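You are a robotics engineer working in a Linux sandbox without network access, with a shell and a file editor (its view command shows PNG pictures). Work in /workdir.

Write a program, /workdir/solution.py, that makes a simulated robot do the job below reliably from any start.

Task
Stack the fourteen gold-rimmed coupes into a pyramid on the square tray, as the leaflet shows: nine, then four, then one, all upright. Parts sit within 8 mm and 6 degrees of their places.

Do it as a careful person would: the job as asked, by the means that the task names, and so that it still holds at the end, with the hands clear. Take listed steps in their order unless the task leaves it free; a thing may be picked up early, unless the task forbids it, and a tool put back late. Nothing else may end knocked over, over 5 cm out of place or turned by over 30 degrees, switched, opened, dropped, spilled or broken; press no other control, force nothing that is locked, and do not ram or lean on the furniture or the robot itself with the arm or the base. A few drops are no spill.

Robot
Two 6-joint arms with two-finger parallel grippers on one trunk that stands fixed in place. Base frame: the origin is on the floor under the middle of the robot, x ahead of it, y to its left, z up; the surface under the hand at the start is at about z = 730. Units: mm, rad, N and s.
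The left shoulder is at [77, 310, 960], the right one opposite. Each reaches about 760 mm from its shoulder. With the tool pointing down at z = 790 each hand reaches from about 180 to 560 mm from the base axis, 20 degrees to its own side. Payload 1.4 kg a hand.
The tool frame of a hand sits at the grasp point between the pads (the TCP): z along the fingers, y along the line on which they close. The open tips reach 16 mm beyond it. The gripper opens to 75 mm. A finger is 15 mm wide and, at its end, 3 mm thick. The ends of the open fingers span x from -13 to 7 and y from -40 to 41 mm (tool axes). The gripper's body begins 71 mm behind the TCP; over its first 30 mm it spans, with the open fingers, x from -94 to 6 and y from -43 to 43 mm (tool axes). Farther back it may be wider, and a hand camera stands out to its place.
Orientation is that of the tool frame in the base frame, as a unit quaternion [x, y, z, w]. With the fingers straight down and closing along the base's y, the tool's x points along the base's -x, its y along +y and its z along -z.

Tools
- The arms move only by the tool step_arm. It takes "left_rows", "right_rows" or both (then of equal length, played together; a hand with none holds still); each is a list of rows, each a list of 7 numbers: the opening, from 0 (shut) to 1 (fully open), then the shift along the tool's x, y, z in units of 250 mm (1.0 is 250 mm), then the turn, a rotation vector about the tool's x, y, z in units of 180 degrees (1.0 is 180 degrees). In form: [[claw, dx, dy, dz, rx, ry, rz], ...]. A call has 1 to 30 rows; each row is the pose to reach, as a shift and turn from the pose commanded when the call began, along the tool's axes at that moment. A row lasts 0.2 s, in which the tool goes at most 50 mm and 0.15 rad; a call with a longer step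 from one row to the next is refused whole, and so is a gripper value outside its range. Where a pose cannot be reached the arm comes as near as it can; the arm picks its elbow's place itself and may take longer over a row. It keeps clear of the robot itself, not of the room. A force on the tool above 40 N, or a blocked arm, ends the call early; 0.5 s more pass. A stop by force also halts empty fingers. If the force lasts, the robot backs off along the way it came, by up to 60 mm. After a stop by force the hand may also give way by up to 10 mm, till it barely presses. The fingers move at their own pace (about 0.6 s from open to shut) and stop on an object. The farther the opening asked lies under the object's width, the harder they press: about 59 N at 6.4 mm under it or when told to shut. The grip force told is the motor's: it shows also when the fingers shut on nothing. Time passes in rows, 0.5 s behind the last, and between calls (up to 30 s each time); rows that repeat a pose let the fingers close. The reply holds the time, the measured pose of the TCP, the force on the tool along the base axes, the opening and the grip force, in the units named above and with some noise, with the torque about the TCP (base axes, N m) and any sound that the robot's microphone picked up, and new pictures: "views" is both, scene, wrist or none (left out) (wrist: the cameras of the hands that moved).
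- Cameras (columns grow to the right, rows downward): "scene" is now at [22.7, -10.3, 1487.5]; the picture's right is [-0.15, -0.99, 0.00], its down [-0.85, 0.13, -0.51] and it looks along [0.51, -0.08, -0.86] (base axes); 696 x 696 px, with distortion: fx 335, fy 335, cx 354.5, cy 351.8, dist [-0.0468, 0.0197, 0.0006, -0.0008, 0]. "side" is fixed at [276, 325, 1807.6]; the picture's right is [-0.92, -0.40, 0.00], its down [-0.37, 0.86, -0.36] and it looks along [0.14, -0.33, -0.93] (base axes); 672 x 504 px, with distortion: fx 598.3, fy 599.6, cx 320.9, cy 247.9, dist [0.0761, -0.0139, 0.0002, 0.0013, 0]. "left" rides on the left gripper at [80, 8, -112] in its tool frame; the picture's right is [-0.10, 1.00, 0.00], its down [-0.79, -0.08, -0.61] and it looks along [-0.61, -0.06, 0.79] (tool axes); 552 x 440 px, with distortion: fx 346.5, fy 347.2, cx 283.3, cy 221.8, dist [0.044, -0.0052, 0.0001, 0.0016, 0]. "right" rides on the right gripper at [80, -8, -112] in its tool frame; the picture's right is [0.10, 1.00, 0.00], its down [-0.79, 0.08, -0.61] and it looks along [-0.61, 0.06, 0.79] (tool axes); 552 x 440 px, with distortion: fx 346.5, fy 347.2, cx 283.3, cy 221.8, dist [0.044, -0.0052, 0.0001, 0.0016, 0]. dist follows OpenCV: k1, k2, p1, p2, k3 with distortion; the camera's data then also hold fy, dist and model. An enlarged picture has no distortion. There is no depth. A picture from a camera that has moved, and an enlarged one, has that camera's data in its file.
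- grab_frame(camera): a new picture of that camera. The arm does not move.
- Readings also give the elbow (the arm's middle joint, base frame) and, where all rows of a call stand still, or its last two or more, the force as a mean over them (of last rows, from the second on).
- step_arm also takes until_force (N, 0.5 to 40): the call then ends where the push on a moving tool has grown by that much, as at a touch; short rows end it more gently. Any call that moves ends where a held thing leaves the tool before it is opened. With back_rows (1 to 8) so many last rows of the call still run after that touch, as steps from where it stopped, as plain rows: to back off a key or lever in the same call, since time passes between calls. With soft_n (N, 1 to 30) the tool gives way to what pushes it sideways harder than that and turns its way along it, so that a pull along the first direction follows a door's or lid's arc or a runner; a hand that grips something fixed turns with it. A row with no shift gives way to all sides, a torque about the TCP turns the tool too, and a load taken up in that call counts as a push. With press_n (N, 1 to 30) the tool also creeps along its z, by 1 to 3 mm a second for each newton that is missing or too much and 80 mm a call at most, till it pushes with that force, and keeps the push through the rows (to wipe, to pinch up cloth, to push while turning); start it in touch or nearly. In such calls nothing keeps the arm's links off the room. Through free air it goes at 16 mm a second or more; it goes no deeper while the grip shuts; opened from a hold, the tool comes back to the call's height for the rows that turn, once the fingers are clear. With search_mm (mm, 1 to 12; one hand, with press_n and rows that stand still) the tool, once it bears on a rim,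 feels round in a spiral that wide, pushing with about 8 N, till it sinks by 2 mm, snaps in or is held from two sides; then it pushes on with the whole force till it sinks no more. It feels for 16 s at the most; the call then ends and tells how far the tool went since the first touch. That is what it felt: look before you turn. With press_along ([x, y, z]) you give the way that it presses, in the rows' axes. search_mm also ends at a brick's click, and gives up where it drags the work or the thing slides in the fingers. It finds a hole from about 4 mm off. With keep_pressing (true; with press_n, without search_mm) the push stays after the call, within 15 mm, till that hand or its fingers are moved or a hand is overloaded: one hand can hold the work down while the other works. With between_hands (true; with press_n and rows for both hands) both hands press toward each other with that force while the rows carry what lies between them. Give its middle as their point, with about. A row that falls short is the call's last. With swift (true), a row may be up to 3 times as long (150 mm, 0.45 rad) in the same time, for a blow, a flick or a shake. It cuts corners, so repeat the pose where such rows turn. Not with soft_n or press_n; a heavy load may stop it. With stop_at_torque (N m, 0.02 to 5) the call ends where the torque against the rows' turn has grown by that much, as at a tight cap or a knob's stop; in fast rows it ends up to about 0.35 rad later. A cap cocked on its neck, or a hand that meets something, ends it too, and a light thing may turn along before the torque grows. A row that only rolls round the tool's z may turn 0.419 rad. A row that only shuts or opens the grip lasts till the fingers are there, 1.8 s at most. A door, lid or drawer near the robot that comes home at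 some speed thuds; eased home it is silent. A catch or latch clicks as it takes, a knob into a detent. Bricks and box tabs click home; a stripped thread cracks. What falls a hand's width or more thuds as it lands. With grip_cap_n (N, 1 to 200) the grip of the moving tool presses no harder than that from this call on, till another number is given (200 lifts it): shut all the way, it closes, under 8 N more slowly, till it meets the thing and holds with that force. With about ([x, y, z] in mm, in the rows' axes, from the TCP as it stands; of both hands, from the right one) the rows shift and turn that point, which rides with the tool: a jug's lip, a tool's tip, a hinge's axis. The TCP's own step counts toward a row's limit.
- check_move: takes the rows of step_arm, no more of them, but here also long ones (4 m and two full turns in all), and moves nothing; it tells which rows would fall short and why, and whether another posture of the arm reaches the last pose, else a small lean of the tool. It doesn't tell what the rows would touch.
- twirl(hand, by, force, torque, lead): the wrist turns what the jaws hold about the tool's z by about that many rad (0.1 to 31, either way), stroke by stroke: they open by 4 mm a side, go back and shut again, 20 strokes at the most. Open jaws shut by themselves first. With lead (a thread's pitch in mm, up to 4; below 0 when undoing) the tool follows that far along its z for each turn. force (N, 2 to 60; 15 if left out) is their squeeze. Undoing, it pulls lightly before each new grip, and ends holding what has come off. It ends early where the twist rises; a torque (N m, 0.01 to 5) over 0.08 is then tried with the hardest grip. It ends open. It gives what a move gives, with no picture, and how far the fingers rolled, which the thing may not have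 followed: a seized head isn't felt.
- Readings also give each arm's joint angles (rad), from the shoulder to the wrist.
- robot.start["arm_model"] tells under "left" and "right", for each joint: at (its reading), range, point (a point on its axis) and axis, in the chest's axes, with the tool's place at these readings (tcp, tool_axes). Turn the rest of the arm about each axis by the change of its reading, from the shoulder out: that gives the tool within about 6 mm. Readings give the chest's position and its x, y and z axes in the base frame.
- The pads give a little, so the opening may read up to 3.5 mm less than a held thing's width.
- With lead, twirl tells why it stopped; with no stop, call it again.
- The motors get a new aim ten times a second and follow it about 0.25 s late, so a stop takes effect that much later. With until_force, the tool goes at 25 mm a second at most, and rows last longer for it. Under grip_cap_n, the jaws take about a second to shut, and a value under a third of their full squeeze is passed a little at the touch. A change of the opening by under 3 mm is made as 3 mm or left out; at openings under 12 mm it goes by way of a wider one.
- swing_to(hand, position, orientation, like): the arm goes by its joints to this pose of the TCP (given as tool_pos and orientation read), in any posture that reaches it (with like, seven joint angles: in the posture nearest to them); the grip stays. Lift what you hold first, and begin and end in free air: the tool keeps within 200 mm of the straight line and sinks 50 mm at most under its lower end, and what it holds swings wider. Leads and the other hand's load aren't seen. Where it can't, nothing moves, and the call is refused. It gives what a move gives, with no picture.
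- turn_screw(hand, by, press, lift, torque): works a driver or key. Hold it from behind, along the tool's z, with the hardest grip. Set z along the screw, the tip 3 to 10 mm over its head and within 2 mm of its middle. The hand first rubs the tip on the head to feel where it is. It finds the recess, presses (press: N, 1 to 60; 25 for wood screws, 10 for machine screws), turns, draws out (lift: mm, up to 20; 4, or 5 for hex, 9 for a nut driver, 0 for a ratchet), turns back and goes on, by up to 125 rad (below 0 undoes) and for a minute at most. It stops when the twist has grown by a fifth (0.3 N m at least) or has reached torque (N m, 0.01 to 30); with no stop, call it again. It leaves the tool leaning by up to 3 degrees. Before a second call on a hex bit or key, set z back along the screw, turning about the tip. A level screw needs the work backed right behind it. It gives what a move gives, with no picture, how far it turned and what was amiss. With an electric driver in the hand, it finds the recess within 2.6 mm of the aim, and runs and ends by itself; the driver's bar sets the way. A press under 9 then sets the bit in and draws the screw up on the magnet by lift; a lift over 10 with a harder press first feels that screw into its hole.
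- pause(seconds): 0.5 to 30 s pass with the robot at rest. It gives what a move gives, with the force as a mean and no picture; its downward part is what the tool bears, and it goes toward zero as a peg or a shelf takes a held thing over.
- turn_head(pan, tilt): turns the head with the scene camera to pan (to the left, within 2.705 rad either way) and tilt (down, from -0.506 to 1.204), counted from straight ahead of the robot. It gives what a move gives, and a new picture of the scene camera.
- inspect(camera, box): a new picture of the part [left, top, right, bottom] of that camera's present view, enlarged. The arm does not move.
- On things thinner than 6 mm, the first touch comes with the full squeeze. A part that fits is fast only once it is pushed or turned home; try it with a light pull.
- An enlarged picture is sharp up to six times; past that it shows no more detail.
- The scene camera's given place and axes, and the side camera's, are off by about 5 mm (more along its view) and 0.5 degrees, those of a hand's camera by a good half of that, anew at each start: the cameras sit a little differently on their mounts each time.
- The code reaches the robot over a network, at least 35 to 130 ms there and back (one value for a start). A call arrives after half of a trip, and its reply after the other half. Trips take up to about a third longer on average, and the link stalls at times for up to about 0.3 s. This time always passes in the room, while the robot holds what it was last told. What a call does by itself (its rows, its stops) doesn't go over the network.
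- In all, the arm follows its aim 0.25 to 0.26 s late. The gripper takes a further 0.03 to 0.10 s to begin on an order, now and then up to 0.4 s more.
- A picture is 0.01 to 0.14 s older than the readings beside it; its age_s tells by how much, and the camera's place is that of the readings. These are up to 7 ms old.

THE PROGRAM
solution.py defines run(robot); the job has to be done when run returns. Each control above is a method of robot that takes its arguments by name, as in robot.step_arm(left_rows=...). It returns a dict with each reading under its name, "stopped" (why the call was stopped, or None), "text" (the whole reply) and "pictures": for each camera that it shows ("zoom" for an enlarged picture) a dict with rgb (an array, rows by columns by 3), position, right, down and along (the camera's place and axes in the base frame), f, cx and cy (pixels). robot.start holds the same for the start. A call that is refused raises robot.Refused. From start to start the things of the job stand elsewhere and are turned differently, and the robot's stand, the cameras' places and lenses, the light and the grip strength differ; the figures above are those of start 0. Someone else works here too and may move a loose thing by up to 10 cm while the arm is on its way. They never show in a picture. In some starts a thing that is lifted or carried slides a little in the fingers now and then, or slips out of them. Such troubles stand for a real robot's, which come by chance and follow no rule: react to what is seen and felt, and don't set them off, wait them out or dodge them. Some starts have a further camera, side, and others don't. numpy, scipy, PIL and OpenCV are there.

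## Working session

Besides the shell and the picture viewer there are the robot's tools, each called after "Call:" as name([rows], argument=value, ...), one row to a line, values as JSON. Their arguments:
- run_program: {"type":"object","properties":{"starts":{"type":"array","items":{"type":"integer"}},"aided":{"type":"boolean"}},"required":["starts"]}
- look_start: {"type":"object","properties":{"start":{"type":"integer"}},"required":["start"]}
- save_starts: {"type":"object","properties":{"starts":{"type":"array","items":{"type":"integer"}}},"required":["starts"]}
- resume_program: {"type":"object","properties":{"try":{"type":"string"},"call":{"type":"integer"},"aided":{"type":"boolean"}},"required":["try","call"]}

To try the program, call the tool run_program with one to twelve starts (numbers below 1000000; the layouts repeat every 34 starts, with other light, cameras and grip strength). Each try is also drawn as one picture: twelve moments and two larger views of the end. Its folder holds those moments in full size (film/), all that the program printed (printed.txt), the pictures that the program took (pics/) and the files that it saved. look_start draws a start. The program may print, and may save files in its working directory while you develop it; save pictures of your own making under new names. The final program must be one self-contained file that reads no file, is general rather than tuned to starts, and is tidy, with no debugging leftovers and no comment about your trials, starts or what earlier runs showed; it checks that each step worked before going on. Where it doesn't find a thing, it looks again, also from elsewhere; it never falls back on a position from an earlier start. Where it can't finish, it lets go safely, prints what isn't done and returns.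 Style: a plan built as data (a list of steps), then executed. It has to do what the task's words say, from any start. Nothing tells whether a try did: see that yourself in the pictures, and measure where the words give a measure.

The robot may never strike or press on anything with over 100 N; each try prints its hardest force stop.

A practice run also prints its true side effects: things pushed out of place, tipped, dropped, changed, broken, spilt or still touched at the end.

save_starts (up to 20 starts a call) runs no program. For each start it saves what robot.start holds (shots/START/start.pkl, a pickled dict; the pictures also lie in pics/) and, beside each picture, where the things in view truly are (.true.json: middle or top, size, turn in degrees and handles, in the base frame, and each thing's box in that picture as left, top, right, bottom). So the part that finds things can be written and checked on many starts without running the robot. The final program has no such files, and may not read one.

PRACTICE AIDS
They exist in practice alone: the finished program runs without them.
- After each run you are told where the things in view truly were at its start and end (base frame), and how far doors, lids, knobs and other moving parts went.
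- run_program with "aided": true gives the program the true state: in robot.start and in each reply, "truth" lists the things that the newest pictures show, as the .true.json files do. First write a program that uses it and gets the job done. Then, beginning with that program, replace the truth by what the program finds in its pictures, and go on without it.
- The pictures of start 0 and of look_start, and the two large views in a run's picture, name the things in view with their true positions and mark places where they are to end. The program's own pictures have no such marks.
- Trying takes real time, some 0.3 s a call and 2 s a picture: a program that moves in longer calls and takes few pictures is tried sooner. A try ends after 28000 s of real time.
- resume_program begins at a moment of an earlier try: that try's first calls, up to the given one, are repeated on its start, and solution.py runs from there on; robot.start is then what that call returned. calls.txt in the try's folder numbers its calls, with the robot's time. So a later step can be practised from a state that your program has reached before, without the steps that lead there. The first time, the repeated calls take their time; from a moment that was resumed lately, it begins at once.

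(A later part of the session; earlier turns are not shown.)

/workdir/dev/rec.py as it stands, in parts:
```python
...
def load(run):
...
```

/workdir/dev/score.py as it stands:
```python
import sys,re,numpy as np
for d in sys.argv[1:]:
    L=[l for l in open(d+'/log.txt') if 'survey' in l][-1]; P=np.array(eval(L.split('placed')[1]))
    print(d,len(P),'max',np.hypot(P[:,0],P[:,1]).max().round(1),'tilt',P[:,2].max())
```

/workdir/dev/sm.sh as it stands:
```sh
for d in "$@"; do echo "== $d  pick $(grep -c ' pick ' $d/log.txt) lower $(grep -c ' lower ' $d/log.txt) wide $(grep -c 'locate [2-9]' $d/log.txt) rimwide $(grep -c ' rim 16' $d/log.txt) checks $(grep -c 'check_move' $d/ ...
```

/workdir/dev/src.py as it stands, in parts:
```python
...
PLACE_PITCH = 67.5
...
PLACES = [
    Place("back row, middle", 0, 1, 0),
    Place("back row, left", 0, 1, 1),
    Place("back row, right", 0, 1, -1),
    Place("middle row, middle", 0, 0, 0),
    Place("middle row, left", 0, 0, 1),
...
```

Call:
run_program(starts=[12,13,23,25,26,28,29,30,31,32,33])

```text
start 12: the program ran to its end; ended at 666 s after 354 calls; force stops 0; side effects: none; picture: runs/018_start12/film.png
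truly, at the start (base frame, mm): square drip tray middle [428.0, -58.0, 737.0], turned -95.0 degrees; gold-rimmed coupe middle [346.0, 127.0, 774.0], turned -72.0 degrees; gold-rimmed coupe middle [447.0, 134.0, 774.0], turned -91.0 degrees; gold-rimmed coupe middle [536.0, 133.0, 774.0], turned -70.0 degrees; gold-rimmed coupe middle [325.0, 218.0, 774.0], turned -79.0 degrees; gold-rimmed coupe middle [447.0, 223.0, 774.0], turned -90.0 degrees; gold-rimmed coupe middle [598.0, 245.0, 774.0], turned -76.0 degrees; gold-rimmed coupe middle [405.0, 322.0, 774.0], turned -58.0 degrees; gold-rimmed coupe middle [322.0, -245.0, 774.0], turned -91.0 degrees; gold-rimmed coupe middle [421.0, -257.0, 774.0], turned -71.0 degrees; gold-rimmed coupe middle [552.0, -248.0, 774.0], turned -65.0 degrees; gold-rimmed coupe middle [297.0, -333.0, 774.0], turned -103.0 degrees; gold-rimmed coupe middle [394.0, -357.0, 774.0], turned -70.0 degrees; gold-rimmed coupe middle [585.0, -362.0, 774.0], turned -88.0 degrees; gold-rimmed coupe middle [391.0, -467.0, 774.0], turned -126.0 degrees; leaflet middle [739.0, -121.0, 863.0], turned -93.0 degrees
truly, at the end (base frame, mm): square drip tray middle [428.0, -58.0, 737.0], turned -95.0 degrees; gold-rimmed coupe middle [427.0, -58.0, 779.0], turned -74.0 degrees; gold-rimmed coupe middle [500.0, 4.0, 779.0], turned -158.0 degrees; gold-rimmed coupe middle [365.0, 16.0, 779.0], turned -103.0 degrees; gold-rimmed coupe middle [434.0, 9.0, 779.0], turned -112.0 degrees; gold-rimmed coupe middle [359.0, -52.0, 779.0], turned -111.0 degrees; gold-rimmed coupe middle [396.0, -21.0, 867.0], turned -103.0 degrees; gold-rimmed coupe middle [464.0, -28.0, 867.0], turned -108.0 degrees; gold-rimmed coupe middle [495.0, -63.0, 779.0], turned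 -113.0 degrees; gold-rimmed coupe middle [421.0, -125.0, 779.0], turned -37.0 degrees; gold-rimmed coupe middle [458.0, -95.0, 867.0], turned -14.0 degrees; gold-rimmed coupe middle [490.0, -130.0, 779.0], turned 1.0 degrees; gold-rimmed coupe middle [354.0, -120.0, 779.0], turned -19.0 degrees; gold-rimmed coupe middle [427.0, -58.0, 955.0], turned -48.0 degrees; gold-rimmed coupe middle [392.0, -90.0, 867.0], turned -61.0 degrees; red seal middle [395.0, -730.0, 752.0], turned -90.0 degrees
set a coupe: back row, middle: the coupe is not where it was
The pyramid stands.
real 810 cpu 43

start 13: the program ran to its end; ended at 667 s after 346 calls; force stops 0; side effects: none; picture: runs/018_start13/film.png
truly, at the start (base frame, mm): square drip tray middle [468.0, -32.0, 737.0], turned -90.0 degrees; gold-rimmed coupe middle [346.0, 145.0, 774.0], turned -98.0 degrees; gold-rimmed coupe middle [453.0, 181.0, 774.0], turned -80.0 degrees; gold-rimmed coupe middle [566.0, 149.0, 774.0], turned -84.0 degrees; gold-rimmed coupe middle [301.0, 237.0, 774.0], turned -104.0 degrees; gold-rimmed coupe middle [437.0, 270.0, 774.0], turned -93.0 degrees; gold-rimmed coupe middle [556.0, 291.0, 774.0], turned -104.0 degrees; gold-rimmed coupe middle [402.0, 397.0, 774.0], turned -98.0 degrees; gold-rimmed coupe middle [308.0, -209.0, 774.0], turned -106.0 degrees; gold-rimmed coupe middle [433.0, -210.0, 774.0], turned -100.0 degrees; gold-rimmed coupe middle [604.0, -207.0, 774.0], turned -93.0 degrees; gold-rimmed coupe middle [331.0, -319.0, 774.0], turned -99.0 degrees; gold-rimmed coupe middle [435.0, -316.0, 774.0], turned -86.0 degrees; gold-rimmed coupe middle [548.0, -335.0, 774.0], turned -80.0 degrees; gold-rimmed coupe middle [434.0, -410.0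, 774.0], turned -103.0 degrees
truly, at the end (base frame, mm): square drip tray middle [468.0, -32.0, 737.0], turned -90.0 degrees; gold-rimmed coupe middle [468.0, -31.0, 779.0], turned -96.0 degrees; gold-rimmed coupe middle [401.0, -34.0, 779.0], turned -66.0 degrees; gold-rimmed coupe middle [536.0, 35.0, 779.0], turned -127.0 degrees; gold-rimmed coupe middle [468.0, 37.0, 779.0], turned -102.0 degrees; gold-rimmed coupe middle [401.0, 36.0, 779.0], turned -129.0 degrees; gold-rimmed coupe middle [502.0, 2.0, 867.0], turned -137.0 degrees; gold-rimmed coupe middle [434.0, 1.0, 867.0], turned -141.0 degrees; gold-rimmed coupe middle [536.0, -33.0, 779.0], turned -112.0 degrees; gold-rimmed coupe middle [468.0, -100.0, 779.0], turned -66.0 degrees; gold-rimmed coupe middle [503.0, -67.0, 867.0], turned -41.0 degrees; gold-rimmed coupe middle [539.0, -99.0, 779.0], turned -33.0 degrees; gold-rimmed coupe middle [401.0, -101.0, 779.0], turned -48.0 degrees; gold-rimmed coupe middle [436.0, -67.0, 867.0], turned -32.0 degrees; gold-rimmed coupe middle [468.0, -36.0, 955.0], turned -53.0 degrees; red seal middle [395.0, -680.0, 752.0], turned -90.0 degrees
set a coupe: front row, right: the coupe is not where it was
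The pyramid stands.
real 806 cpu 44

start 23: the program ran to its end; ended at 639 s after 345 calls; force stops 0; side effects: none; picture: runs/018_start23/film.png
truly, at the start (base frame, mm): square drip tray middle [439.0, -57.0, 737.0], turned -82.0 degrees; gold-rimmed coupe middle [289.0, 136.0, 774.0], turned -81.0 degrees; gold-rimmed coupe middle [402.0, 133.0, 774.0], turned -83.0 degrees; gold-rimmed coupe middle [535.0, 125.0, 774.0], turned -90.0 degrees; gold-rimmed coupe middle [295.0, 230.0, 774.0], turned -83.0 degrees; gold-rimmed coupe middle [414.0, 221.0, 774.0], turned -76.0 degrees; gold-rimmed coupe middle [567.0, 217.0, 774.0], turned -121.0 degrees; gold-rimmed coupe middle [355.0, 339.0, 774.0], turned -101.0 degrees; gold-rimmed coupe middle [343.0, -256.0, 774.0], turned -106.0 degrees; gold-rimmed coupe middle [430.0, -261.0, 774.0], turned -91.0 degrees; gold-rimmed coupe middle [552.0, -250.0, 774.0], turned -100.0 degrees; gold-rimmed coupe middle [303.0, -366.0, 774.0], turned -108.0 degrees; gold-rimmed coupe middle [400.0, -353.0, 774.0], turned -91.0 degrees; gold-rimmed coupe middle [607.0, -377.0, 774.0], turned -114.0 degrees; gold-rimmed coupe middle [448.0, -454.0, 774.0], turned -68.0 degrees; riser tube middle [520.0, -690.0, 825.0], turned -90.0 degrees
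truly, at the end (base frame, mm): square drip tray middle [439.0, -57.0, 737.0], turned -82.0 degrees; gold-rimmed coupe middle [496.0, 20.0, 779.0], turned -97.0 degrees; gold-rimmed coupe middle [428.0, 10.0, 779.0], turned -116.0 degrees; gold-rimmed coupe middle [362.0, 1.0, 779.0], turned -106.0 degrees; gold-rimmed coupe middle [438.0, -57.0, 779.0], turned -74.0 degrees; gold-rimmed coupe middle [373.0, -65.0, 779.0], turned -82.0 degrees; gold-rimmed coupe middle [467.0, -18.0, 867.0], turned -149.0 degrees; gold-rimmed coupe middle [401.0, -28.0, 867.0], turned -122.0 degrees; gold-rimmed coupe middle [505.0, -47.0, 779.0], turned -86.0 degrees; gold-rimmed coupe middle [449.0, -126.0, 779.0], turned -27.0 degrees; gold-rimmed coupe middle [478.0, -86.0, 867.0], turned -33.0 degrees; gold-rimmed coupe middle [514.0, -115.0, 779.0], turned 7.0 degrees; gold-rimmed coupe middle [383.0, -134.0, 779.0], turned -31.0 degrees; gold-rimmed coupe middle [437.0, -58.0, 955.0], turned -73.0 degrees; gold-rimmed coupe middle [410.0, -95.0, 867.0], turned 8.0 degrees; red seal middle [395.0, -730.0, 752.0], turned -90.0 degrees
set a coupe: back row, left: the coupe slid in the fingers
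The pyramid stands.
real 800 cpu 45

start 25: the program ran to its end; ended at 669 s after 346 calls; force stops 0; side effects: none; picture: runs/018_start25/film.png
truly, at the start (base frame, mm): square drip tray middle [448.0, -7.0, 737.0], turned -91.0 degrees; gold-rimmed coupe middle [294.0, 167.0, 774.0], turned -85.0 degrees; gold-rimmed coupe middle [390.0, 163.0, 774.0], turned -82.0 degrees; gold-rimmed coupe middle [530.0, 171.0, 774.0], turned -95.0 degrees; gold-rimmed coupe middle [342.0, 300.0, 774.0], turned -75.0 degrees; gold-rimmed coupe middle [433.0, 269.0, 774.0], turned -79.0 degrees; gold-rimmed coupe middle [628.0, 286.0, 774.0], turned -89.0 degrees; gold-rimmed coupe middle [544.0, 267.0, 774.0], turned -87.0 degrees; gold-rimmed coupe middle [302.0, -214.0, 774.0], turned -98.0 degrees; gold-rimmed coupe middle [421.0, -213.0, 774.0], turned -104.0 degrees; gold-rimmed coupe middle [519.0, -220.0, 774.0], turned -92.0 degrees; gold-rimmed coupe middle [323.0, -349.0, 774.0], turned -65.0 degrees; gold-rimmed coupe middle [415.0, -306.0, 774.0], turned -90.0 degrees; gold-rimmed coupe middle [574.0, -324.0, 774.0], turned -83.0 degrees; gold-rimmed coupe middle [563.0, -426.0, 774.0], turned -113.0 degrees; red seal middle [395.0, -680.0, 752.0], turned -90.0 degrees
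truly, at the end (base frame, mm): square drip tray middle [448.0, -7.0, 737.0], turned -91.0 degrees; gold-rimmed coupe middle [516.0, 59.0, 779.0], turned -103.0 degrees; gold-rimmed coupe middle [448.0, -6.0, 779.0], turned -85.0 degrees; gold-rimmed coupe middle [380.0, -6.0, 779.0], turned -106.0 degrees; gold-rimmed coupe middle [451.0, 60.0, 779.0], turned -119.0 degrees; gold-rimmed coupe middle [383.0, 61.0, 779.0], turned -120.0 degrees; gold-rimmed coupe middle [416.0, 27.0, 867.0], turned -117.0 degrees; gold-rimmed coupe middle [481.0, 26.0, 867.0], turned -116.0 degrees; gold-rimmed coupe middle [515.0, -9.0, 779.0], turned -104.0 degrees; gold-rimmed coupe middle [448.0, -74.0, 779.0], turned -57.0 degrees; gold-rimmed coupe middle [379.0, -76.0, 779.0], turned -58.0 degrees; gold-rimmed coupe middle [515.0, -76.0, 779.0], turned 15.0 degrees; gold-rimmed coupe middle [481.0, -42.0, 867.0], turned -24.0 degrees; gold-rimmed coupe middle [414.0, -41.0, 867.0], turned -37.0 degrees; gold-rimmed coupe middle [447.0, -7.0, 955.0], turned -62.0 degrees; red seal middle [395.0, -680.0, 752.0], turned -90.0 degrees
set a coupe: front row, middle: the coupe is not where it was
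The pyramid stands.
real 806 cpu 43

start 26: the program ran to its end; ended at 611 s after 325 calls; force stops 0; side effects: none; picture: runs/018_start26/film.png
truly, at the start (base frame, mm): square drip tray middle [475.0, -71.0, 737.0], turned -80.0 degrees; gold-rimmed coupe middle [299.0, 129.0, 774.0], turned -75.0 degrees; gold-rimmed coupe middle [439.0, 130.0, 774.0], turned -65.0 degrees; gold-rimmed coupe middle [553.0, 116.0, 774.0], turned -95.0 degrees; gold-rimmed coupe middle [346.0, 270.0, 774.0], turned -110.0 degrees; gold-rimmed coupe middle [435.0, 220.0, 774.0], turned -90.0 degrees; gold-rimmed coupe middle [593.0, 222.0, 774.0], turned -87.0 degrees; gold-rimmed coupe middle [492.0, 334.0, 774.0], turned -129.0 degrees; gold-rimmed coupe middle [339.0, -265.0, 774.0], turned -95.0 degrees; gold-rimmed coupe middle [430.0, -270.0, 774.0], turned -91.0 degrees; gold-rimmed coupe middle [523.0, -264.0, 774.0], turned -87.0 degrees; gold-rimmed coupe middle [315.0, -370.0, 774.0], turned -103.0 degrees; gold-rimmed coupe middle [414.0, -351.0, 774.0], turned -92.0 degrees; gold-rimmed coupe middle [586.0, -377.0, 774.0], turned -61.0 degrees; gold-rimmed coupe middle [499.0, -479.0, 774.0], turned -102.0 degrees; leaflet middle [768.0, -110.0, 863.0], turned -90.0 degrees
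truly, at the end (base frame, mm): square drip tray middle [475.0, -71.0, 737.0], turned -80.0 degrees; gold-rimmed coupe middle [473.0, -71.0, 779.0], turned -52.0 degrees; gold-rimmed coupe middle [462.0, -4.0, 779.0], turned -105.0 degrees; gold-rimmed coupe middle [529.0, 7.0, 779.0], turned -121.0 degrees; gold-rimmed coupe middle [409.0, -83.0, 779.0], turned -118.0 degrees; gold-rimmed coupe middle [396.0, -16.0, 779.0], turned -111.0 degrees; gold-rimmed coupe middle [502.0, -32.0, 867.0], turned -115.0 degrees; gold-rimmed coupe middle [435.0, -45.0, 867.0], turned -149.0 degrees; gold-rimmed coupe middle [542.0, -59.0, 779.0], turned -77.0 degrees; gold-rimmed coupe middle [419.0, -152.0, 779.0], turned -91.0 degrees; gold-rimmed coupe middle [552.0, -126.0, 779.0], turned -18.0 degrees; gold-rimmed coupe middle [487.0, -140.0, 779.0], turned -17.0 degrees; gold-rimmed coupe middle [514.0, -99.0, 867.0], turned -9.0 degrees; gold-rimmed coupe middle [448.0, -112.0, 867.0], turned 3.0 degrees; gold-rimmed coupe middle [474.0, -71.0, 955.0], turned -50.0 degrees; red seal middle [395.0, -730.0, 752.0], turned -90.0 degrees
The pyramid stands.
real 748 cpu 39

start 28: the program ran to its end; ended at 627 s after 316 calls; force stops 0; side effects: none; picture: runs/018_start28/film.png
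truly, at the start (base frame, mm): square drip tray middle [393.0, -26.0, 737.0], turned -97.0 degrees; gold-rimmed coupe middle [270.0, 152.0, 774.0], turned -90.0 degrees; gold-rimmed coupe middle [404.0, 171.0, 774.0], turned -88.0 degrees; gold-rimmed coupe middle [489.0, 163.0, 774.0], turned -89.0 degrees; gold-rimmed coupe middle [292.0, 303.0, 774.0], turned -124.0 degrees; gold-rimmed coupe middle [398.0, 265.0, 774.0], turned -70.0 degrees; gold-rimmed coupe middle [491.0, 299.0, 774.0], turned -92.0 degrees; gold-rimmed coupe middle [406.0, 368.0, 774.0], turned -98.0 degrees; gold-rimmed coupe middle [241.0, -216.0, 774.0], turned -77.0 degrees; gold-rimmed coupe middle [380.0, -212.0, 774.0], turned -93.0 degrees; gold-rimmed coupe middle [559.0, -218.0, 774.0], turned -92.0 degrees; gold-rimmed coupe middle [283.0, -335.0, 774.0], turned -62.0 degrees; gold-rimmed coupe middle [402.0, -296.0, 774.0], turned -98.0 degrees; gold-rimmed coupe middle [585.0, -315.0, 774.0], turned -111.0 degrees; gold-rimmed coupe middle [391.0, -385.0, 774.0], turned -109.0 degrees; leaflet middle [684.0, 58.0, 863.0], turned -77.0 degrees
truly, at the end (base frame, mm): square drip tray middle [393.0, -26.0, 737.0], turned -97.0 degrees; gold-rimmed coupe middle [468.0, 31.0, 779.0], turned -101.0 degrees; gold-rimmed coupe middle [400.0, 41.0, 779.0], turned -141.0 degrees; gold-rimmed coupe middle [332.0, 50.0, 779.0], turned -123.0 degrees; gold-rimmed coupe middle [393.0, -25.0, 779.0], turned -113.0 degrees; gold-rimmed coupe middle [326.0, -18.0, 779.0], turned -100.0 degrees; gold-rimmed coupe middle [430.0, 4.0, 867.0], turned -130.0 degrees; gold-rimmed coupe middle [362.0, 11.0, 867.0], turned -144.0 degrees; gold-rimmed coupe middle [459.0, -34.0, 779.0], turned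 -124.0 degrees; gold-rimmed coupe middle [385.0, -94.0, 779.0], turned -70.0 degrees; gold-rimmed coupe middle [421.0, -65.0, 867.0], turned -47.0 degrees; gold-rimmed coupe middle [452.0, -101.0, 779.0], turned 49.0 degrees; gold-rimmed coupe middle [317.0, -86.0, 779.0], turned -52.0 degrees; gold-rimmed coupe middle [392.0, -26.0, 955.0], turned -68.0 degrees; gold-rimmed coupe middle [352.0, -57.0, 867.0], turned -58.0 degrees; riser tube middle [469.0, -640.0, 825.0], turned -90.0 degrees
The pyramid stands.
real 762 cpu 44

start 29: the program ran to its end; ended at 619 s after 321 calls; force stops 0; side effects: none; picture: runs/018_start29/film.png
truly, at the start (base frame, mm): square drip tray middle [436.0, -56.0, 737.0], turned -89.0 degrees; gold-rimmed coupe middle [345.0, 123.0, 774.0], turned -95.0 degrees; gold-rimmed coupe middle [436.0, 134.0, 774.0], turned -97.0 degrees; gold-rimmed coupe middle [529.0, 133.0, 774.0], turned -77.0 degrees; gold-rimmed coupe middle [334.0, 247.0, 774.0], turned -77.0 degrees; gold-rimmed coupe middle [432.0, 221.0, 774.0], turned -88.0 degrees; gold-rimmed coupe middle [527.0, 229.0, 774.0], turned -82.0 degrees; gold-rimmed coupe middle [455.0, 323.0, 774.0], turned -98.0 degrees; gold-rimmed coupe middle [312.0, -233.0, 774.0], turned -101.0 degrees; gold-rimmed coupe middle [416.0, -240.0, 774.0], turned -86.0 degrees; gold-rimmed coupe middle [606.0, -257.0, 774.0], turned -80.0 degrees; gold-rimmed coupe middle [312.0, -331.0, 774.0], turned -74.0 degrees; gold-rimmed coupe middle [425.0, -360.0, 774.0], turned -85.0 degrees; gold-rimmed coupe middle [571.0, -385.0, 774.0], turned -69.0 degrees; gold-rimmed coupe middle [391.0, -480.0, 774.0], turned -83.0 degrees; leaflet middle [736.0, 43.0,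 863.0], turned -73.0 degrees
truly, at the end (base frame, mm): square drip tray middle [436.0, -56.0, 737.0], turned -89.0 degrees; gold-rimmed coupe middle [435.0, 11.0, 779.0], turned -107.0 degrees; gold-rimmed coupe middle [435.0, -56.0, 779.0], turned -126.0 degrees; gold-rimmed coupe middle [502.0, 12.0, 779.0], turned -136.0 degrees; gold-rimmed coupe middle [369.0, -56.0, 779.0], turned -91.0 degrees; gold-rimmed coupe middle [367.0, 11.0, 779.0], turned -119.0 degrees; gold-rimmed coupe middle [469.0, -21.0, 867.0], turned -111.0 degrees; gold-rimmed coupe middle [401.0, -23.0, 867.0], turned -127.0 degrees; gold-rimmed coupe middle [504.0, -55.0, 779.0], turned -111.0 degrees; gold-rimmed coupe middle [438.0, -124.0, 779.0], turned -49.0 degrees; gold-rimmed coupe middle [471.0, -91.0, 867.0], turned -21.0 degrees; gold-rimmed coupe middle [504.0, -123.0, 779.0], turned -63.0 degrees; gold-rimmed coupe middle [371.0, -124.0, 779.0], turned -30.0 degrees; gold-rimmed coupe middle [436.0, -56.0, 955.0], turned -26.0 degrees; gold-rimmed coupe middle [403.0, -92.0, 867.0], turned -8.0 degrees; red seal middle [395.0, -730.0, 752.0], turned -90.0 degrees
set a coupe: back row, right: the coupe is not where it was
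The pyramid stands.
real 758 cpu 41

start 30: the program ran to its end; ended at 621 s after 333 calls; force stops 0; side effects: none; picture: runs/018_start30/film.png
truly, at the start (base frame, mm): square drip tray middle [447.0, -63.0, 737.0], turned -89.0 degrees; gold-rimmed coupe middle [306.0, 132.0, 774.0], turned -80.0 degrees; gold-rimmed coupe middle [446.0, 127.0, 774.0], turned -113.0 degrees; gold-rimmed coupe middle [592.0, 121.0, 774.0], turned -125.0 degrees; gold-rimmed coupe middle [334.0, 255.0, 774.0], turned -69.0 degrees; gold-rimmed coupe middle [435.0, 220.0, 774.0], turned -90.0 degrees; gold-rimmed coupe middle [574.0, 238.0, 774.0], turned -111.0 degrees; gold-rimmed coupe middle [494.0, 335.0, 774.0], turned -66.0 degrees; gold-rimmed coupe middle [291.0, -266.0, 774.0], turned -104.0 degrees; gold-rimmed coupe middle [420.0, -251.0, 774.0], turned -107.0 degrees; gold-rimmed coupe middle [529.0, -253.0, 774.0], turned -94.0 degrees; gold-rimmed coupe middle [320.0, -381.0, 774.0], turned -74.0 degrees; gold-rimmed coupe middle [432.0, -354.0, 774.0], turned -100.0 degrees; gold-rimmed coupe middle [547.0, -395.0, 774.0], turned -97.0 degrees; gold-rimmed coupe middle [453.0, -478.0, 774.0], turned -98.0 degrees; leaflet middle [753.0, -181.0, 863.0], turned -84.0 degrees
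truly, at the end (base frame, mm): square drip tray middle [447.0, -63.0, 737.0], turned -89.0 degrees; gold-rimmed coupe middle [446.0, 5.0, 779.0], turned -82.0 degrees; gold-rimmed coupe middle [513.0, 6.0, 779.0], turned -136.0 degrees; gold-rimmed coupe middle [378.0, 4.0, 779.0], turned -150.0 degrees; gold-rimmed coupe middle [448.0, -61.0, 779.0], turned -85.0 degrees; gold-rimmed coupe middle [379.0, -65.0, 779.0], turned -103.0 degrees; gold-rimmed coupe middle [481.0, -29.0, 867.0], turned -143.0 degrees; gold-rimmed coupe middle [412.0, -30.0, 867.0], turned -99.0 degrees; gold-rimmed coupe middle [514.0, -61.0, 779.0], turned -122.0 degrees; gold-rimmed coupe middle [381.0, -133.0, 779.0], turned -68.0 degrees; gold-rimmed coupe middle [515.0, -129.0, 779.0], turned -33.0 degrees; gold-rimmed coupe middle [448.0, -131.0, 779.0], turned 1.0 degrees; gold-rimmed coupe middle [482.0, -96.0, 867.0], turned -26.0 degrees; gold-rimmed coupe middle [414.0, -98.0, 867.0], turned -40.0 degrees; gold-rimmed coupe middle [445.0, -65.0, 955.0], turned -41.0 degrees; red seal middle [395.0, -730.0, 752.0], turned -90.0 degrees
The pyramid stands.
real 776 cpu 40

start 31: the program ran to its end; ended at 624 s after 321 calls; force stops 0; side effects: none; picture: runs/018_start31/film.png
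truly, at the start (base frame, mm): square drip tray middle [450.0, -61.0, 737.0], turned -87.0 degrees; gold-rimmed coupe middle [323.0, 125.0, 774.0], turned -105.0 degrees; gold-rimmed coupe middle [427.0, 121.0, 774.0], turned -78.0 degrees; gold-rimmed coupe middle [534.0, 129.0, 774.0], turned -92.0 degrees; gold-rimmed coupe middle [314.0, 223.0, 774.0], turned -68.0 degrees; gold-rimmed coupe middle [412.0, 212.0, 774.0], turned -96.0 degrees; gold-rimmed coupe middle [539.0, 251.0, 774.0], turned -66.0 degrees; gold-rimmed coupe middle [369.0, 327.0, 774.0], turned -104.0 degrees; gold-rimmed coupe middle [346.0, -245.0, 774.0], turned -85.0 degrees; gold-rimmed coupe middle [431.0, -263.0, 774.0], turned -82.0 degrees; gold-rimmed coupe middle [568.0, -244.0, 774.0], turned -85.0 degrees; gold-rimmed coupe middle [304.0, -345.0, 774.0], turned -59.0 degrees; gold-rimmed coupe middle [454.0, -354.0, 774.0], turned -89.0 degrees; gold-rimmed coupe middle [586.0, -365.0, 774.0], turned -62.0 degrees; gold-rimmed coupe middle [426.0, -485.0, 774.0], turned -88.0 degrees; riser tube middle [520.0, -690.0, 825.0], turned -90.0 degrees
truly, at the end (base frame, mm): square drip tray middle [450.0, -61.0, 737.0], turned -87.0 degrees; gold-rimmed coupe middle [446.0, 6.0, 779.0], turned -115.0 degrees; gold-rimmed coupe middle [447.0, -62.0, 779.0], turned -66.0 degrees; gold-rimmed coupe middle [515.0, 9.0, 779.0], turned -132.0 degrees; gold-rimmed coupe middle [381.0, -65.0, 779.0], turned -58.0 degrees; gold-rimmed coupe middle [378.0, 2.0, 779.0], turned -126.0 degrees; gold-rimmed coupe middle [480.0, -25.0, 867.0], turned -98.0 degrees; gold-rimmed coupe middle [414.0, -30.0, 867.0], turned -132.0 degrees; gold-rimmed coupe middle [518.0, -56.0, 779.0], turned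 -68.0 degrees; gold-rimmed coupe middle [453.0, -130.0, 779.0], turned -37.0 degrees; gold-rimmed coupe middle [486.0, -92.0, 867.0], turned -26.0 degrees; gold-rimmed coupe middle [522.0, -124.0, 779.0], turned 2.0 degrees; gold-rimmed coupe middle [384.0, -135.0, 779.0], turned -34.0 degrees; gold-rimmed coupe middle [417.0, -97.0, 867.0], turned -4.0 degrees; gold-rimmed coupe middle [451.0, -61.0, 955.0], turned -30.0 degrees; red seal middle [395.0, -730.0, 752.0], turned -90.0 degrees
The pyramid stands.
real 751 cpu 41

start 32: the program ran to its end; ended at 667 s after 356 calls; force stops 0; side effects: none; picture: runs/018_start32/film.png
truly, at the start (base frame, mm): square drip tray middle [485.0, -55.0, 737.0], turned -97.0 degrees; gold-rimmed coupe middle [316.0, 132.0, 774.0], turned -70.0 degrees; gold-rimmed coupe middle [430.0, 128.0, 774.0], turned -90.0 degrees; gold-rimmed coupe middle [595.0, 135.0, 774.0], turned -93.0 degrees; gold-rimmed coupe middle [349.0, 233.0, 774.0], turned -105.0 degrees; gold-rimmed coupe middle [457.0, 235.0, 774.0], turned -90.0 degrees; gold-rimmed coupe middle [558.0, 232.0, 774.0], turned -83.0 degrees; gold-rimmed coupe middle [430.0, 331.0, 774.0], turned -80.0 degrees; gold-rimmed coupe middle [321.0, -260.0, 774.0], turned -83.0 degrees; gold-rimmed coupe middle [421.0, -240.0, 774.0], turned -91.0 degrees; gold-rimmed coupe middle [602.0, -239.0, 774.0], turned -102.0 degrees; gold-rimmed coupe middle [328.0, -359.0, 774.0], turned -100.0 degrees; gold-rimmed coupe middle [419.0, -349.0, 774.0], turned -102.0 degrees; gold-rimmed coupe middle [589.0, -377.0, 774.0], turned -112.0 degrees; gold-rimmed coupe middle [439.0, -480.0, 774.0], turned -99.0 degrees; riser tube middle [520.0, -690.0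, 825.0], turned -90.0 degrees
truly, at the end (base frame, mm): square drip tray middle [485.0, -55.0, 737.0], turned -97.0 degrees; gold-rimmed coupe middle [485.0, -53.0, 779.0], turned -66.0 degrees; gold-rimmed coupe middle [558.0, 2.0, 779.0], turned -122.0 degrees; gold-rimmed coupe middle [424.0, 22.0, 779.0], turned -125.0 degrees; gold-rimmed coupe middle [491.0, 13.0, 779.0], turned -144.0 degrees; gold-rimmed coupe middle [417.0, -45.0, 779.0], turned -101.0 degrees; gold-rimmed coupe middle [522.0, -25.0, 867.0], turned -110.0 degrees; gold-rimmed coupe middle [456.0, -18.0, 867.0], turned -117.0 degrees; gold-rimmed coupe middle [553.0, -62.0, 779.0], turned -66.0 degrees; gold-rimmed coupe middle [545.0, -130.0, 779.0], turned -45.0 degrees; gold-rimmed coupe middle [514.0, -90.0, 867.0], turned -51.0 degrees; gold-rimmed coupe middle [478.0, -120.0, 779.0], turned -49.0 degrees; gold-rimmed coupe middle [410.0, -115.0, 779.0], turned -54.0 degrees; gold-rimmed coupe middle [445.0, -87.0, 867.0], turned -66.0 degrees; gold-rimmed coupe middle [483.0, -55.0, 955.0], turned -44.0 degrees; red seal middle [395.0, -730.0, 752.0], turned -90.0 degrees
set a coupe: middle row, middle: the coupe is not where it was
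The pyramid stands.
real 802 cpu 43

start 33: the program ran to its end; ended at 638 s after 336 calls; force stops 0; side effects: none; picture: runs/018_start33/film.png
truly, at the start (base frame, mm): square drip tray middle [462.0, -60.0, 737.0], turned -96.0 degrees; gold-rimmed coupe middle [338.0, 132.0, 774.0], turned -92.0 degrees; gold-rimmed coupe middle [419.0, 124.0, 774.0], turned -87.0 degrees; gold-rimmed coupe middle [529.0, 132.0, 774.0], turned -83.0 degrees; gold-rimmed coupe middle [323.0, 260.0, 774.0], turned -76.0 degrees; gold-rimmed coupe middle [432.0, 225.0, 774.0], turned -111.0 degrees; gold-rimmed coupe middle [537.0, 237.0, 774.0], turned -119.0 degrees; gold-rimmed coupe middle [536.0, 337.0, 774.0], turned -101.0 degrees; gold-rimmed coupe middle [297.0, -255.0, 774.0], turned -114.0 degrees; gold-rimmed coupe middle [420.0, -252.0, 774.0], turned -112.0 degrees; gold-rimmed coupe middle [568.0, -266.0, 774.0], turned -102.0 degrees; gold-rimmed coupe middle [323.0, -378.0, 774.0], turned -99.0 degrees; gold-rimmed coupe middle [417.0, -351.0, 774.0], turned -90.0 degrees; gold-rimmed coupe middle [572.0, -388.0, 774.0], turned -79.0 degrees; gold-rimmed coupe middle [355.0, -471.0, 774.0], turned -74.0 degrees
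truly, at the end (base frame, mm): square drip tray middle [462.0, -60.0, 737.0], turned -96.0 degrees; gold-rimmed coupe middle [468.0, 8.0, 779.0], turned -113.0 degrees; gold-rimmed coupe middle [535.0, 0.0, 779.0], turned -130.0 degrees; gold-rimmed coupe middle [462.0, -60.0, 779.0], turned -99.0 degrees; gold-rimmed coupe middle [394.0, -51.0, 779.0], turned -107.0 degrees; gold-rimmed coupe middle [402.0, 16.0, 779.0], turned -152.0 degrees; gold-rimmed coupe middle [500.0, -31.0, 867.0], turned -147.0 degrees; gold-rimmed coupe middle [430.0, -23.0, 867.0], turned -139.0 degrees; gold-rimmed coupe middle [529.0, -68.0, 779.0], turned -130.0 degrees; gold-rimmed coupe middle [522.0, -135.0, 779.0], turned -64.0 degrees; gold-rimmed coupe middle [386.0, -120.0, 779.0], turned -70.0 degrees; gold-rimmed coupe middle [452.0, -128.0, 779.0], turned -30.0 degrees; gold-rimmed coupe middle [423.0, -90.0, 867.0], turned -32.0 degrees; gold-rimmed coupe middle [491.0, -97.0, 867.0], turned -14.0 degrees; gold-rimmed coupe middle [461.0, -61.0, 955.0], turned -14.0 degrees; red seal middle [395.0, -730.0, 752.0], turned -90.0 degrees
set a coupe: front row, right: the coupe is not where it was
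The pyramid stands.
real 791 cpu 43
```

```bash
cd /workdir && ls runs/018_start12 | head -20; head -c 600 runs/018_start12/printed.txt; python3 dev/score.py runs/018*; N=6 sh dev/sm.sh runs/018* | cut -c1-190
```

```text
calls.pkl
calls.txt
film
film.png
log.txt
pics
printed.txt
solution.py
set a coupe: back row, middle: the coupe is not where it was
The pyramid stands.
real 810 cpu 43
runs/018_start12 14 max 3.1 tilt 0.8
runs/018_start13 14 max 3.9 tilt 0.4
runs/018_start23 14 max 3.6 tilt 0.6
runs/018_start25 14 max 3.7 tilt 0.5
runs/018_start26 14 max 4.2 tilt 0.6
runs/018_start28 14 max 3.8 tilt 1.0
runs/018_start29 14 max 3.2 tilt 0.5
runs/018_start30 14 max 3.2 tilt 0.6
runs/018_start31 14 max 5.1 tilt 0.6
runs/018_start32 14 max 4.6 tilt 0.7
runs/018_start33 14 max 3.3 tilt 0.7
== runs/018_start12  pick 55 lower 72 wide 1 rimwide 0 checks 16  left [ 2.5  -0.25 -3.25] 0.81  right [ 0.25 -2.5  -1.25] 0.8 
[41 67s] TROUBLE set a coupe: back row, middle the coupe is not where it was
[240 439s] NOLOCATE 22 1.0
[301 558s] NOLOCATE 0 0.0
[344 643s] NOLOCATE 0 0.0
== runs/018_start13  pick 59 lower 72 wide 2 rimwide 0 checks 15  left [-0.75  1.5   1.  ] 0.82  right [ 0.5  -1.75  0.  ] 0.79 
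[216 407s] TROUBLE set a coupe: front row, right the coupe is not where it was
[249 467s] NOLOCATE 0 0.0
[270 510s] NOLOCATE 0 0.0
[313 596s] NOLOCATE 0 0.0
== runs/018_start23  pick 58 lower 64 wide 3 rimwide 0 checks 15  left [ 1.25  0.5  -4.25] 0.8  right [-6.25 -0.75  3.  ] 0.8 
[60 103s] SLID 0.9 [-8.94 -1.35 -8.65] [-3.79  0.26  8.34] [ 0.05 -0.51 -0.03]
[60 103s] TROUBLE deliver the coupe slid in the fingers 60.4
[72 122s] TROUBLE set a coupe: back row, left the coupe slid in the fingers
[251 453s] NOLOCATE 0 0.0
[290 528s] NOLOCATE 0 0.0
[335 616s] NOLOCATE 0 0.0
== runs/018_start25  pick 53 lower 70 wide 2 rimwide 0 checks 15  left [ 2.25 -0.25 -4.25] 0.79  right [ 2.   -4.   -2.75] 0.77 
[170 319s] TROUBLE set a coupe: front row, middle the coupe is not where it was
[246 461s] NOLOCATE 12 1.0
[292 552s] NOLOCATE 0 0.0
== runs/018_start26  pick 53 lower 65 wide 1 rimwide 0 checks 14  left [ 1.5   3.25 -1.  ] 0.82  right [-3.   -1.25  1.  ] 0.78 
[231 422s] NOLOCATE 0 0.0
[232 424s] NOLOCATE 12 0.92
[294 546s] NOLOCATE 0 0.0
[295 548s] NOLOCATE 24 1.0
== runs/018_start28  pick 45 lower 62 wide 3 rimwide 0 checks 14  left [-2.5 -1.  -1.5] 0.8  right [-0.25  0.25 -0.5 ] 0.79 
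[226 439s] NOLOCATE 18 0.86
[286 560s] NOLOCATE 0 0.0
[305 601s] NOLOCATE 0 0.0
== runs/018_start29  pick 47 lower 59 wide 1 rimwide 0 checks 15  left [-4.25 -0.5   3.25] 0.79  right [ 4.25 -1.5  -0.25] 0.79 
[77 144s] TROUBLE set a coupe: back row, right the coupe is not where it was
[229 430s] NOLOCATE 10 0.67
[249 471s] NOLOCATE 0 0.0
[270 510s] NOLOCATE 0 0.0
[310 592s] NOLOCATE 0 0.0
== runs/018_start30  pick 55 lower 65 wide 2 rimwide 0 checks 14  left [ 0.75 -2.75  0.25] 0.8  right [ 1.   -3.75 -1.25] 0.78 
[43 75s] SLID 0.96 [-11.19  -0.01  -9.64] [-6.2  -0.03  0.17] [-1.16  0.55  0.47]
[103 186s] SLID 0.96 [-11.82   0.12 -10.03] [-8.05  0.03 -3.57] [-0.41 -0.61  0.22]
[196 356s] NOLOCATE 10 0.77
[241 437s] NOLOCATE 8 1.0
[301 555s] NOLOCATE 0 0.0
== runs/018_start31  pick 50 lower 65 wide 1 rimwide 0 checks 14  left [ 2.25  0.25 -0.25] 0.8  right [-7.  -3.   5.5] 0.79 
[233 438s] NOLOCATE 0 0.0
[234 440s] NOLOCATE 0 0.0
[273 518s] NOLOCATE 0 0.0
[292 560s] NOLOCATE 0 0.0
== runs/018_start32  pick 54 lower 74 wide 3 rimwide 0 checks 16  left [0.  0.5 2. ] 0.8  right [0.5 3.  1. ] 0.78 
[104 183s] TROUBLE set a coupe: middle row, middle the coupe is not where it was
[266 483s] NOLOCATE 0 0.0
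[285 522s] NOLOCATE 0 0.0
[305 560s] NOLOCATE 0 0.0
[324 600s] NOLOCATE 0 0.0
== runs/018_start33  pick 49 lower 69 wide 1 rimwide 0 checks 15  left [-2.   -2.25  2.75] 0.8  right [-0.5   0.75  1.  ] 0.79 
[218 399s] TROUBLE set a coupe: front row, right the coupe is not where it was
[266 493s] NOLOCATE 15 1.0
[306 573s] NOLOCATE 14 0.88
```

```bash
cd /workdir && cat > dev/truth.py <<'E'
import sys,numpy as np
# lines: start trayx trayy yaw | 9 xy pairs | 4 xy pairs | 1 xy pair
for l in sys.stdin:
    if not l.strip(): continue
    h,*L=[np.array(p.split(),float) for p in l.split('|')]
    a=np.radians(h[3]+90); R=np.array([[np.cos(a),-np.sin(a)],[np.sin(a),np.cos(a)]]); out=[]
    for k,P in enumerate(L):
        g=np.arange(3-k)-(2-k)/2; G=np.array([[i,j] for i in g for j in g])*66@R.T+h[1:3]
        P=P.reshape(-1,2); assert len(P)==len(G),(h[0],k,len(P))
        out.append(np.linalg.norm(G[:,None]-P,axis=2).min(axis=1).max().round(1))
    print(int(h[0]),*out)
E
python3 dev/truth.py <<'E'
12 428 -58 -95 | 427 -58 500 4 365 16 434 9 359 -52 495 -63 421 -125 490 -130 354 -120 | 396 -21 464 -28 458 -95 392 -90 | 427 -58
13 468 -32 -90 | 468 -31 401 -34 536 35 468 37 401 36 536 -33 468 -100 539 -99 401 -101 | 502 2 434 1 503 -67 436 -67 | 468 -36
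26 475 -71 -80 | 473 -71 462 -4 529 7 409 -83 396 -16 542 -59 419 -152 552 -126 487 -140 | 502 -32 435 -45 514 -99 448 -112 | 474 -71
31 450 -61 -87 | 446 6 447 -62 515 9 381 -65 378 2 518 -56 453 -130 522 -124 384 -135 | 480 -25 414 -30 486 -92 417 -97 | 451 -61
32 485 -55 -97 | 485 -53 558 2 424 22 491 13 417 -45 553 -62 545 -130 478 -120 410 -115 | 522 -25 456 -18 514 -90 445 -87 | 483 -55
E
grep -n "CHOSE" runs/018_start31/log.txt | cut -c1-150 | sed -n 8,10p; awk '/CHOSE front row, right/{f=1} f&&/lower|survey/{print} /CHOSE second layer, back left/{exit}' runs/018_start31/log.txt | cut -c1-330;  awk '/CHOSE front row, left/{f=1} f&&/CHOSE|lower|survey|width|carry/{print} /CHOSE front row, right/{exit}' runs/016_start9/log.txt | cut -c1-330
```

```text
12 3.9 2.4 1.0
13 5.1 2.8 4.0
26 5.2 2.8 1.0
31 5.8 2.2 1.0
32 4.9 4.6 2.0
311:[181 340s] CHOSE front row, left left [409.64 217.77 815.01] [ 30.   -13.24 -42.65] 24.21 3.51 [[410.0, 218.0, 843.0], [385.0, 95.0, 843.0], [376.
361:[205 384s] CHOSE front row, right right [ 457.7  -346.91  815.01] [30.   -6.72 48.82] 42.75 3.7 [[458.0, -347.0, 843.0], [409.0, -214.0, 843.0], [
405:[227 423s] CHOSE second layer, back left left [535.52 258.38 815.01] [ 30.    -5.   -37.15] 20.12 57.16 [[536.0, 258.0, 843.0], [510.0, 261.0, 843
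[216 408s]   lower 16 [-0.17  2.8  15.2 ] [0.54 0.34 0.45] held [-11.47   0.1   -7.93] lag [-4.83 -1.31 -1.72]
[217 410s]   lower 16 [ 1.3   1.34 15.7 ] [ 0.2  -0.04  0.54] held [-10.98   0.06  -8.48] lag [-4.05  0.   -2.29]
[218 412s]   lower 4.5 [ 2.15 -0.43  8.01] [-0.33 -0.46 -0.01] held [-11.2    0.02  -8.32] lag [-2.2   0.87  1.01]
[219 413s]   lower 4.5 [ 0.26 -0.66  3.63] [-0.07 -0.05 -0.04] held [-11.66   0.14  -7.68] lag [-1.94  0.13  0.58]
[220 415s]   lower -1 [-1.84  0.18 -0.14] [-0.29  0.1   0.15] held [-11.72   0.06  -7.81] lag [-3.46 -0.2   1.51]
[226 423s] survey loose 5 fallen 0 placed [(3.2, 1.2, 0.2, 0.88), (3.8, 0.7, 0.1, 0.89), (2.7, -0.6, 0.3, 0.86), (-1.9, -0.1, 0.1, 1.0), (0.5, 1.6, 0.1, 0.97), (-0.3, -2.5, 0.4, 0.9), (-2.0, 0.9, 0.1, 1.0), (-1.2, 1.5, 0.0, 1.0), (-3.2, -4.1, 0.2, 0.93)]
[165 329s] CHOSE front row, left left [591.58 144.95 821.33] [ 30.   -16.25 -35.84] 21.63 2.82 [[592.0, 145.0, 873.0], [496.0, 173.0, 873.0], [356.0, 51.0, 873.0], [355.0, 6.0, 873.0]] 0.85
[171 344s]   width 59.2
[172 346s]   carry [ -0.74   2.48 -11.87] 1.58 held [-13.58  -0.01  -9.5 ] 59.2
[173 349s]   carry [0.95 1.96 1.07] 1.39 held [-13.39  -0.18  -9.63] 59.2
[174 352s]   carry [1.91 2.97 0.51] 0.94 held [-14.05  -0.08  -8.88] 59.2
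[175 354s]   carry [ 1.99  2.18 -1.25] 0.74 held [-14.27  -0.27  -8.63] 59.2
[176 357s]   lower 16 [ 1.22  0.82 18.24] [0.13 0.33 0.31] held [-14.46  -0.12  -8.48] lag [0.93 2.12 0.84]
[177 359s]   lower 4.5 [-0.93 -0.31  3.61] [-0.11 -0.04 -0.06] held [-14.11  -0.26  -8.73] lag [0.12 2.62 0.13]
[178 361s]   lower -1 [-0.95 -0.17 -0.31] [-0.34  0.08  0.01] held [-14.41  -0.25  -8.53] lag [-0.21  3.39  0.43]
[184 370s] survey loose 6 placed [(1.6, 0.3, 0.2, 0.92), (0.8, 1.7, 0.2, 0.9), (1.3, -1.9, 0.4, 0.99), (-0.8, -0.8, 0.1, 1.0), (-1.6, 1.2, 0.4, 1.0), (-0.6, -1.5, 0.1, 0.93), (-2.0, 1.0, 0.1, 1.0), (-1.7, 6.0, 0.2, 1.0)]
[185 370s] CHOSE front row, right right [ 434.65 -342.61  821.33] [30.   -6.47 51.87] 46.79 4.25 [[435.0, -343.0, 873.0], [375.0, -136.0, 873.0]] 0.85
```

```bash
cd /workdir && cat dev/rel.py | head -40; cat > dev/t.py <<'E'
import sys,pickle,numpy as np
np.set_printoptions(precision=1,suppress=True,linewidth=200)
for run,a,b,side in (('016_start9',176,181,'left'),('018_start31',218,223,'right')):
    C=pickle.load(open(f'runs/{run}/calls.pkl','rb'))
    for i in range(a,b):
        n,k,r=C[i]
        if n=='step_arm': print(i,len(k[side+'_rows']),np.array(r[side+'_tool_pos']),r[side+'_ft_force'],r[side+'_grip_width'],r[side+'_gripper_force'],r['clock'],np.array(r[side+'_joint angles'])*1000)
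E
python3 dev/t.py
```

```text
import sys,re,numpy as np
sys.path.insert(0,'dev'); from src import PLACES,PLACE_PITCH
np.set_printoptions(precision=1,suppress=True,linewidth=200)
num=lambda t:np.array([float(x) for x in re.findall(r'-?\d+\.?\d*',t)])
A=[]
for d in sys.argv[1:]:
    last=None; out=[]
    for l in open(d+'/log.txt'):
        l=l.split('] ',1)[1]
        if l.startswith('CHOSE'):
            k=[i for i,p in enumerate(PLACES) if l.startswith('CHOSE '+p.name)][0]; h=np.radians(num(l.split('[')[2])[2]); last=None; n=0
        if ' lower ' in l: last=num(l.split('[')[1])[:3]; n+=1
        if l.startswith('survey') and last is not None:
            P=eval(l.split('placed')[1])
            if len(P)==k+1:
                e=np.array(P[k][:2])-(PLACE_PITCH-66)*np.array([PLACES[k].back,PLACES[k].left]); R=np.array([[np.cos(h),np.sin(h)],[-np.sin(h),np.cos(h)]])
                out.append(f'{k}:{last} {R@e-last[:2]} n{n}'); A.append(np.r_[last,R@e-last[:2]])
            last=None
    print(d,' | '.join(out).replace('  ',' '))
A=np.array(A);print(A.mean(0),A.std(0))
176 11 [334.9 -24.3 841.5] [-0.3, 0.6, -1.5] 59.2 26.2 357.0 [ 888.  365.    0. 2056.  105. 1681.  230.]
177 8 [332.7 -23.8 827. ] [-0.3, -0.6, -0.3] 59.2 25.3 359.3 [ 887.  389.    0. 2094.   33. 1674.  230.]
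178 4 [333.3 -23.3 822.7] [0.9, -0.5, 1.6] 59.2 26.0 360.8 [ 887.  401.    0. 2096.   23. 1674.  230.]
179 2 [333.  -24.9 822.8] [-1.0, 0.5, 0.6] 75.0 0.0 362.1 [ 888.  403.    0. 2096.   17. 1676.  230.]
180 8 [329.5 -21.9 871. ] [0.5, 0.4, -1.8] 75.0 0.1 364.4 [ 892.  286.    0. 2030.  208. 1676.  230.]
218 7 [ 385.3 -139.1  811.8] [1.0, -0.2, -0.1] 60.0 23.0 411.6 [ 419.  325.    0. 2192.  176. 1405. -305.]
219 4 [ 383.7 -141.2  807.9] [-0.5, 0.0, -0.4] 60.0 22.8 413.1 [ 417.  332.    0. 2201.  166. 1405. -309.]
220 4 [ 381.5 -141.3  804.2] [-1.1, -1.0, 1.1] 60.0 22.4 414.6 [ 419.  340.    0. 2206.  161. 1405. -307.]
221 2 [ 382.8 -141.   804. ] [0.0, 1.3, 0.2] 74.8 0.0 415.9 [ 417.  340.    0. 2210.  148. 1403. -307.]
222 8 [ 379.3 -143.9  852. ] [0.6, 1.0, -0.3] 74.8 0.0 418.1 [ 414.  211.    0. 2145.  347. 1401. -311.]
```

```bash
cd /workdir && cat > dev/rel2.py <<'E'
import sys,re,numpy as np
sys.path.insert(0,'dev'); from src import PLACES,PLACE_PITCH
np.set_printoptions(precision=1,suppress=True,linewidth=200)
num=lambda t:np.array([float(x) for x in re.findall(r'-?\d+\.?\d*',t)])
A=[];T=[]
for d in sys.argv[1:]:
    last=None
    for l0 in open(d+'/log.txt'):
        if '] ' not in l0: continue
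        l=l0.split('] ',1)[1]
        if l.startswith(('RELAY','RIGHT','TURN')): k=None
        if l.startswith('CHOSE'):
            k=[i for i,p in enumerate(PLACES) if l.startswith('CHOSE '+p.name)][0]; v=num(l.split('[')[2]); h=np.radians(v[2]); last=None; n=0
        if ' lower ' in l and k is not None: last=num(l.split('[')[1])[:3]; n+=1; lag=num(l.split('lag')[1])
        if l.startswith('survey') and last is not None:
            P=eval(l.split('placed')[1])
            if len(P)==k+1:
                e=np.array(P[k][:2])-(PLACE_PITCH-66)*np.array([PLACES[k].back,PLACES[k].left]); R=np.array([[np.cos(h),np.sin(h)],[-np.sin(h),np.cos(h)]])
                A.append(np.r_[k,v[0],v[4],last,R@e-last[:2],lag,np.hypot(*P[k][:2])]); T.append(d[5:]+l0.split(' ')[0])
            last=None
A=np.array(A);print(len(A),A.mean(0),A.std(0))
for i in np.argsort(-np.hypot(A[:,6],A[:,7]))[:12]: print(T[i],A[i])
print('total',np.percentile(A[:,-1],[50,90,99,100]))
for k in range(14): B=A[A[:,0]==k]; print(k,len(B),B[:,6:8].mean(0),B[:,6:8].std(0),B[:,-1].mean().round(1),B[:,-1].max().round(1))
E
python3 dev/rel2.py runs/016* runs/017* runs/018*
```

```text
371 [ 6.3 27.4 19.9  0.1 -0.   0.3 -0.4  0.1 -1.7  0.4  0.2  2.1] [ 3.9  3.1 21.6  0.8  0.7  0.7  0.8  0.8  1.   1.4  2.   1.2]
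018_start32[123 [ 3.  25.  13.9 -0.4 -0.  -0.  -2.4  7.9 -1.8  0.6  2.8  8.4]
018_start12[256 [ 9.  25.  57.6 -1.  -0.2 -0.2 -1.9  7.4 -3.5  0.7 -3.6  8.6]
016_start27[147 [ 5.  30.   3.9 -0.  -0.4 -0.   1.2 -5.  -0.2  0.1  0.5  6.6]
017_start16[238 [ 8.  25.   3.6  1.1 -1.2  1.5 -0.4  4.4 -1.1 -1.4  0.8  3.5]
016_start9[184 [ 7.  30.   2.8 -0.9 -0.2 -0.3 -1.8  3.7 -0.2  3.4  0.4  6.2]
016_start20[72 [ 1.  40.   2.4  1.8  0.8  0.3  4.  -0.3 -0.1  3.5 -0.8  6.3]
016_start27[208 [ 7.  30.   2.4 -1.5 -1.  -0.1 -2.8 -2.4 -2.6  2.6  0.4  7.3]
018_start32[337 [12.  30.   4.2 -0.5  0.4  0.8 -3.1 -0.6 -2.7 -1.4 -0.8  4.6]
018_start32[233 [ 7.  30.   2.8  0.4 -0.8 -0.4 -2.9  0.9 -1.1  0.3  1.5  4.6]
016_start10[204 [ 7.  30.   3.3  1.6 -0.9  0.8 -2.3  1.1 -2.7  0.5 -0.6  2.8]
017_start21[1018 [ 12.   30.    4.   -1.3  -0.6   1.3   2.4   0.4   1.1   5.7 -18.2   0.4]
017_start22[195 [ 7.  30.   2.  -1.9 -0.1  0.  -2.2  0.8 -2.4  1.7 -0.4  6.2]
total [1.9 3.6 6.4 8.6]
0 27 [ 0.1 -0.3] [0.3 0.3] 2.0 4.3
1 27 [-0.3  0.1] [1.1 0.5] 2.6 6.3
2 27 [-0.2 -0.1] [0.5 0.2] 2.3 4.7
3 28 [-0.5  0.7] [0.6 1.4] 1.6 8.4
4 27 [-0.9  0.7] [0.6 0.3] 2.3 4.3
5 28 [ 0.1 -0.4] [0.7 1. ] 2.2 6.6
6 27 [-0.   0.5] [0.4 0.4] 1.6 3.2
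7 28 [-1.3  0.8] [0.9 0.9] 3.5 7.3
8 27 [-0.2 -0. ] [0.5 0.9] 3.1 5.2
9 28 [-0.9  0.3] [0.7 1.4] 1.7 8.6
10 27 [-0.6 -0.2] [0.5 0.2] 1.5 2.8
11 26 [-0.3  0.1] [0.4 0.3] 1.3 2.4
12 24 [-0.4 -0.1] [0.9 0.3] 1.9 4.6
13 20 [-0.6 -0.1] [0.7 0.4] 1.3 3.4
```

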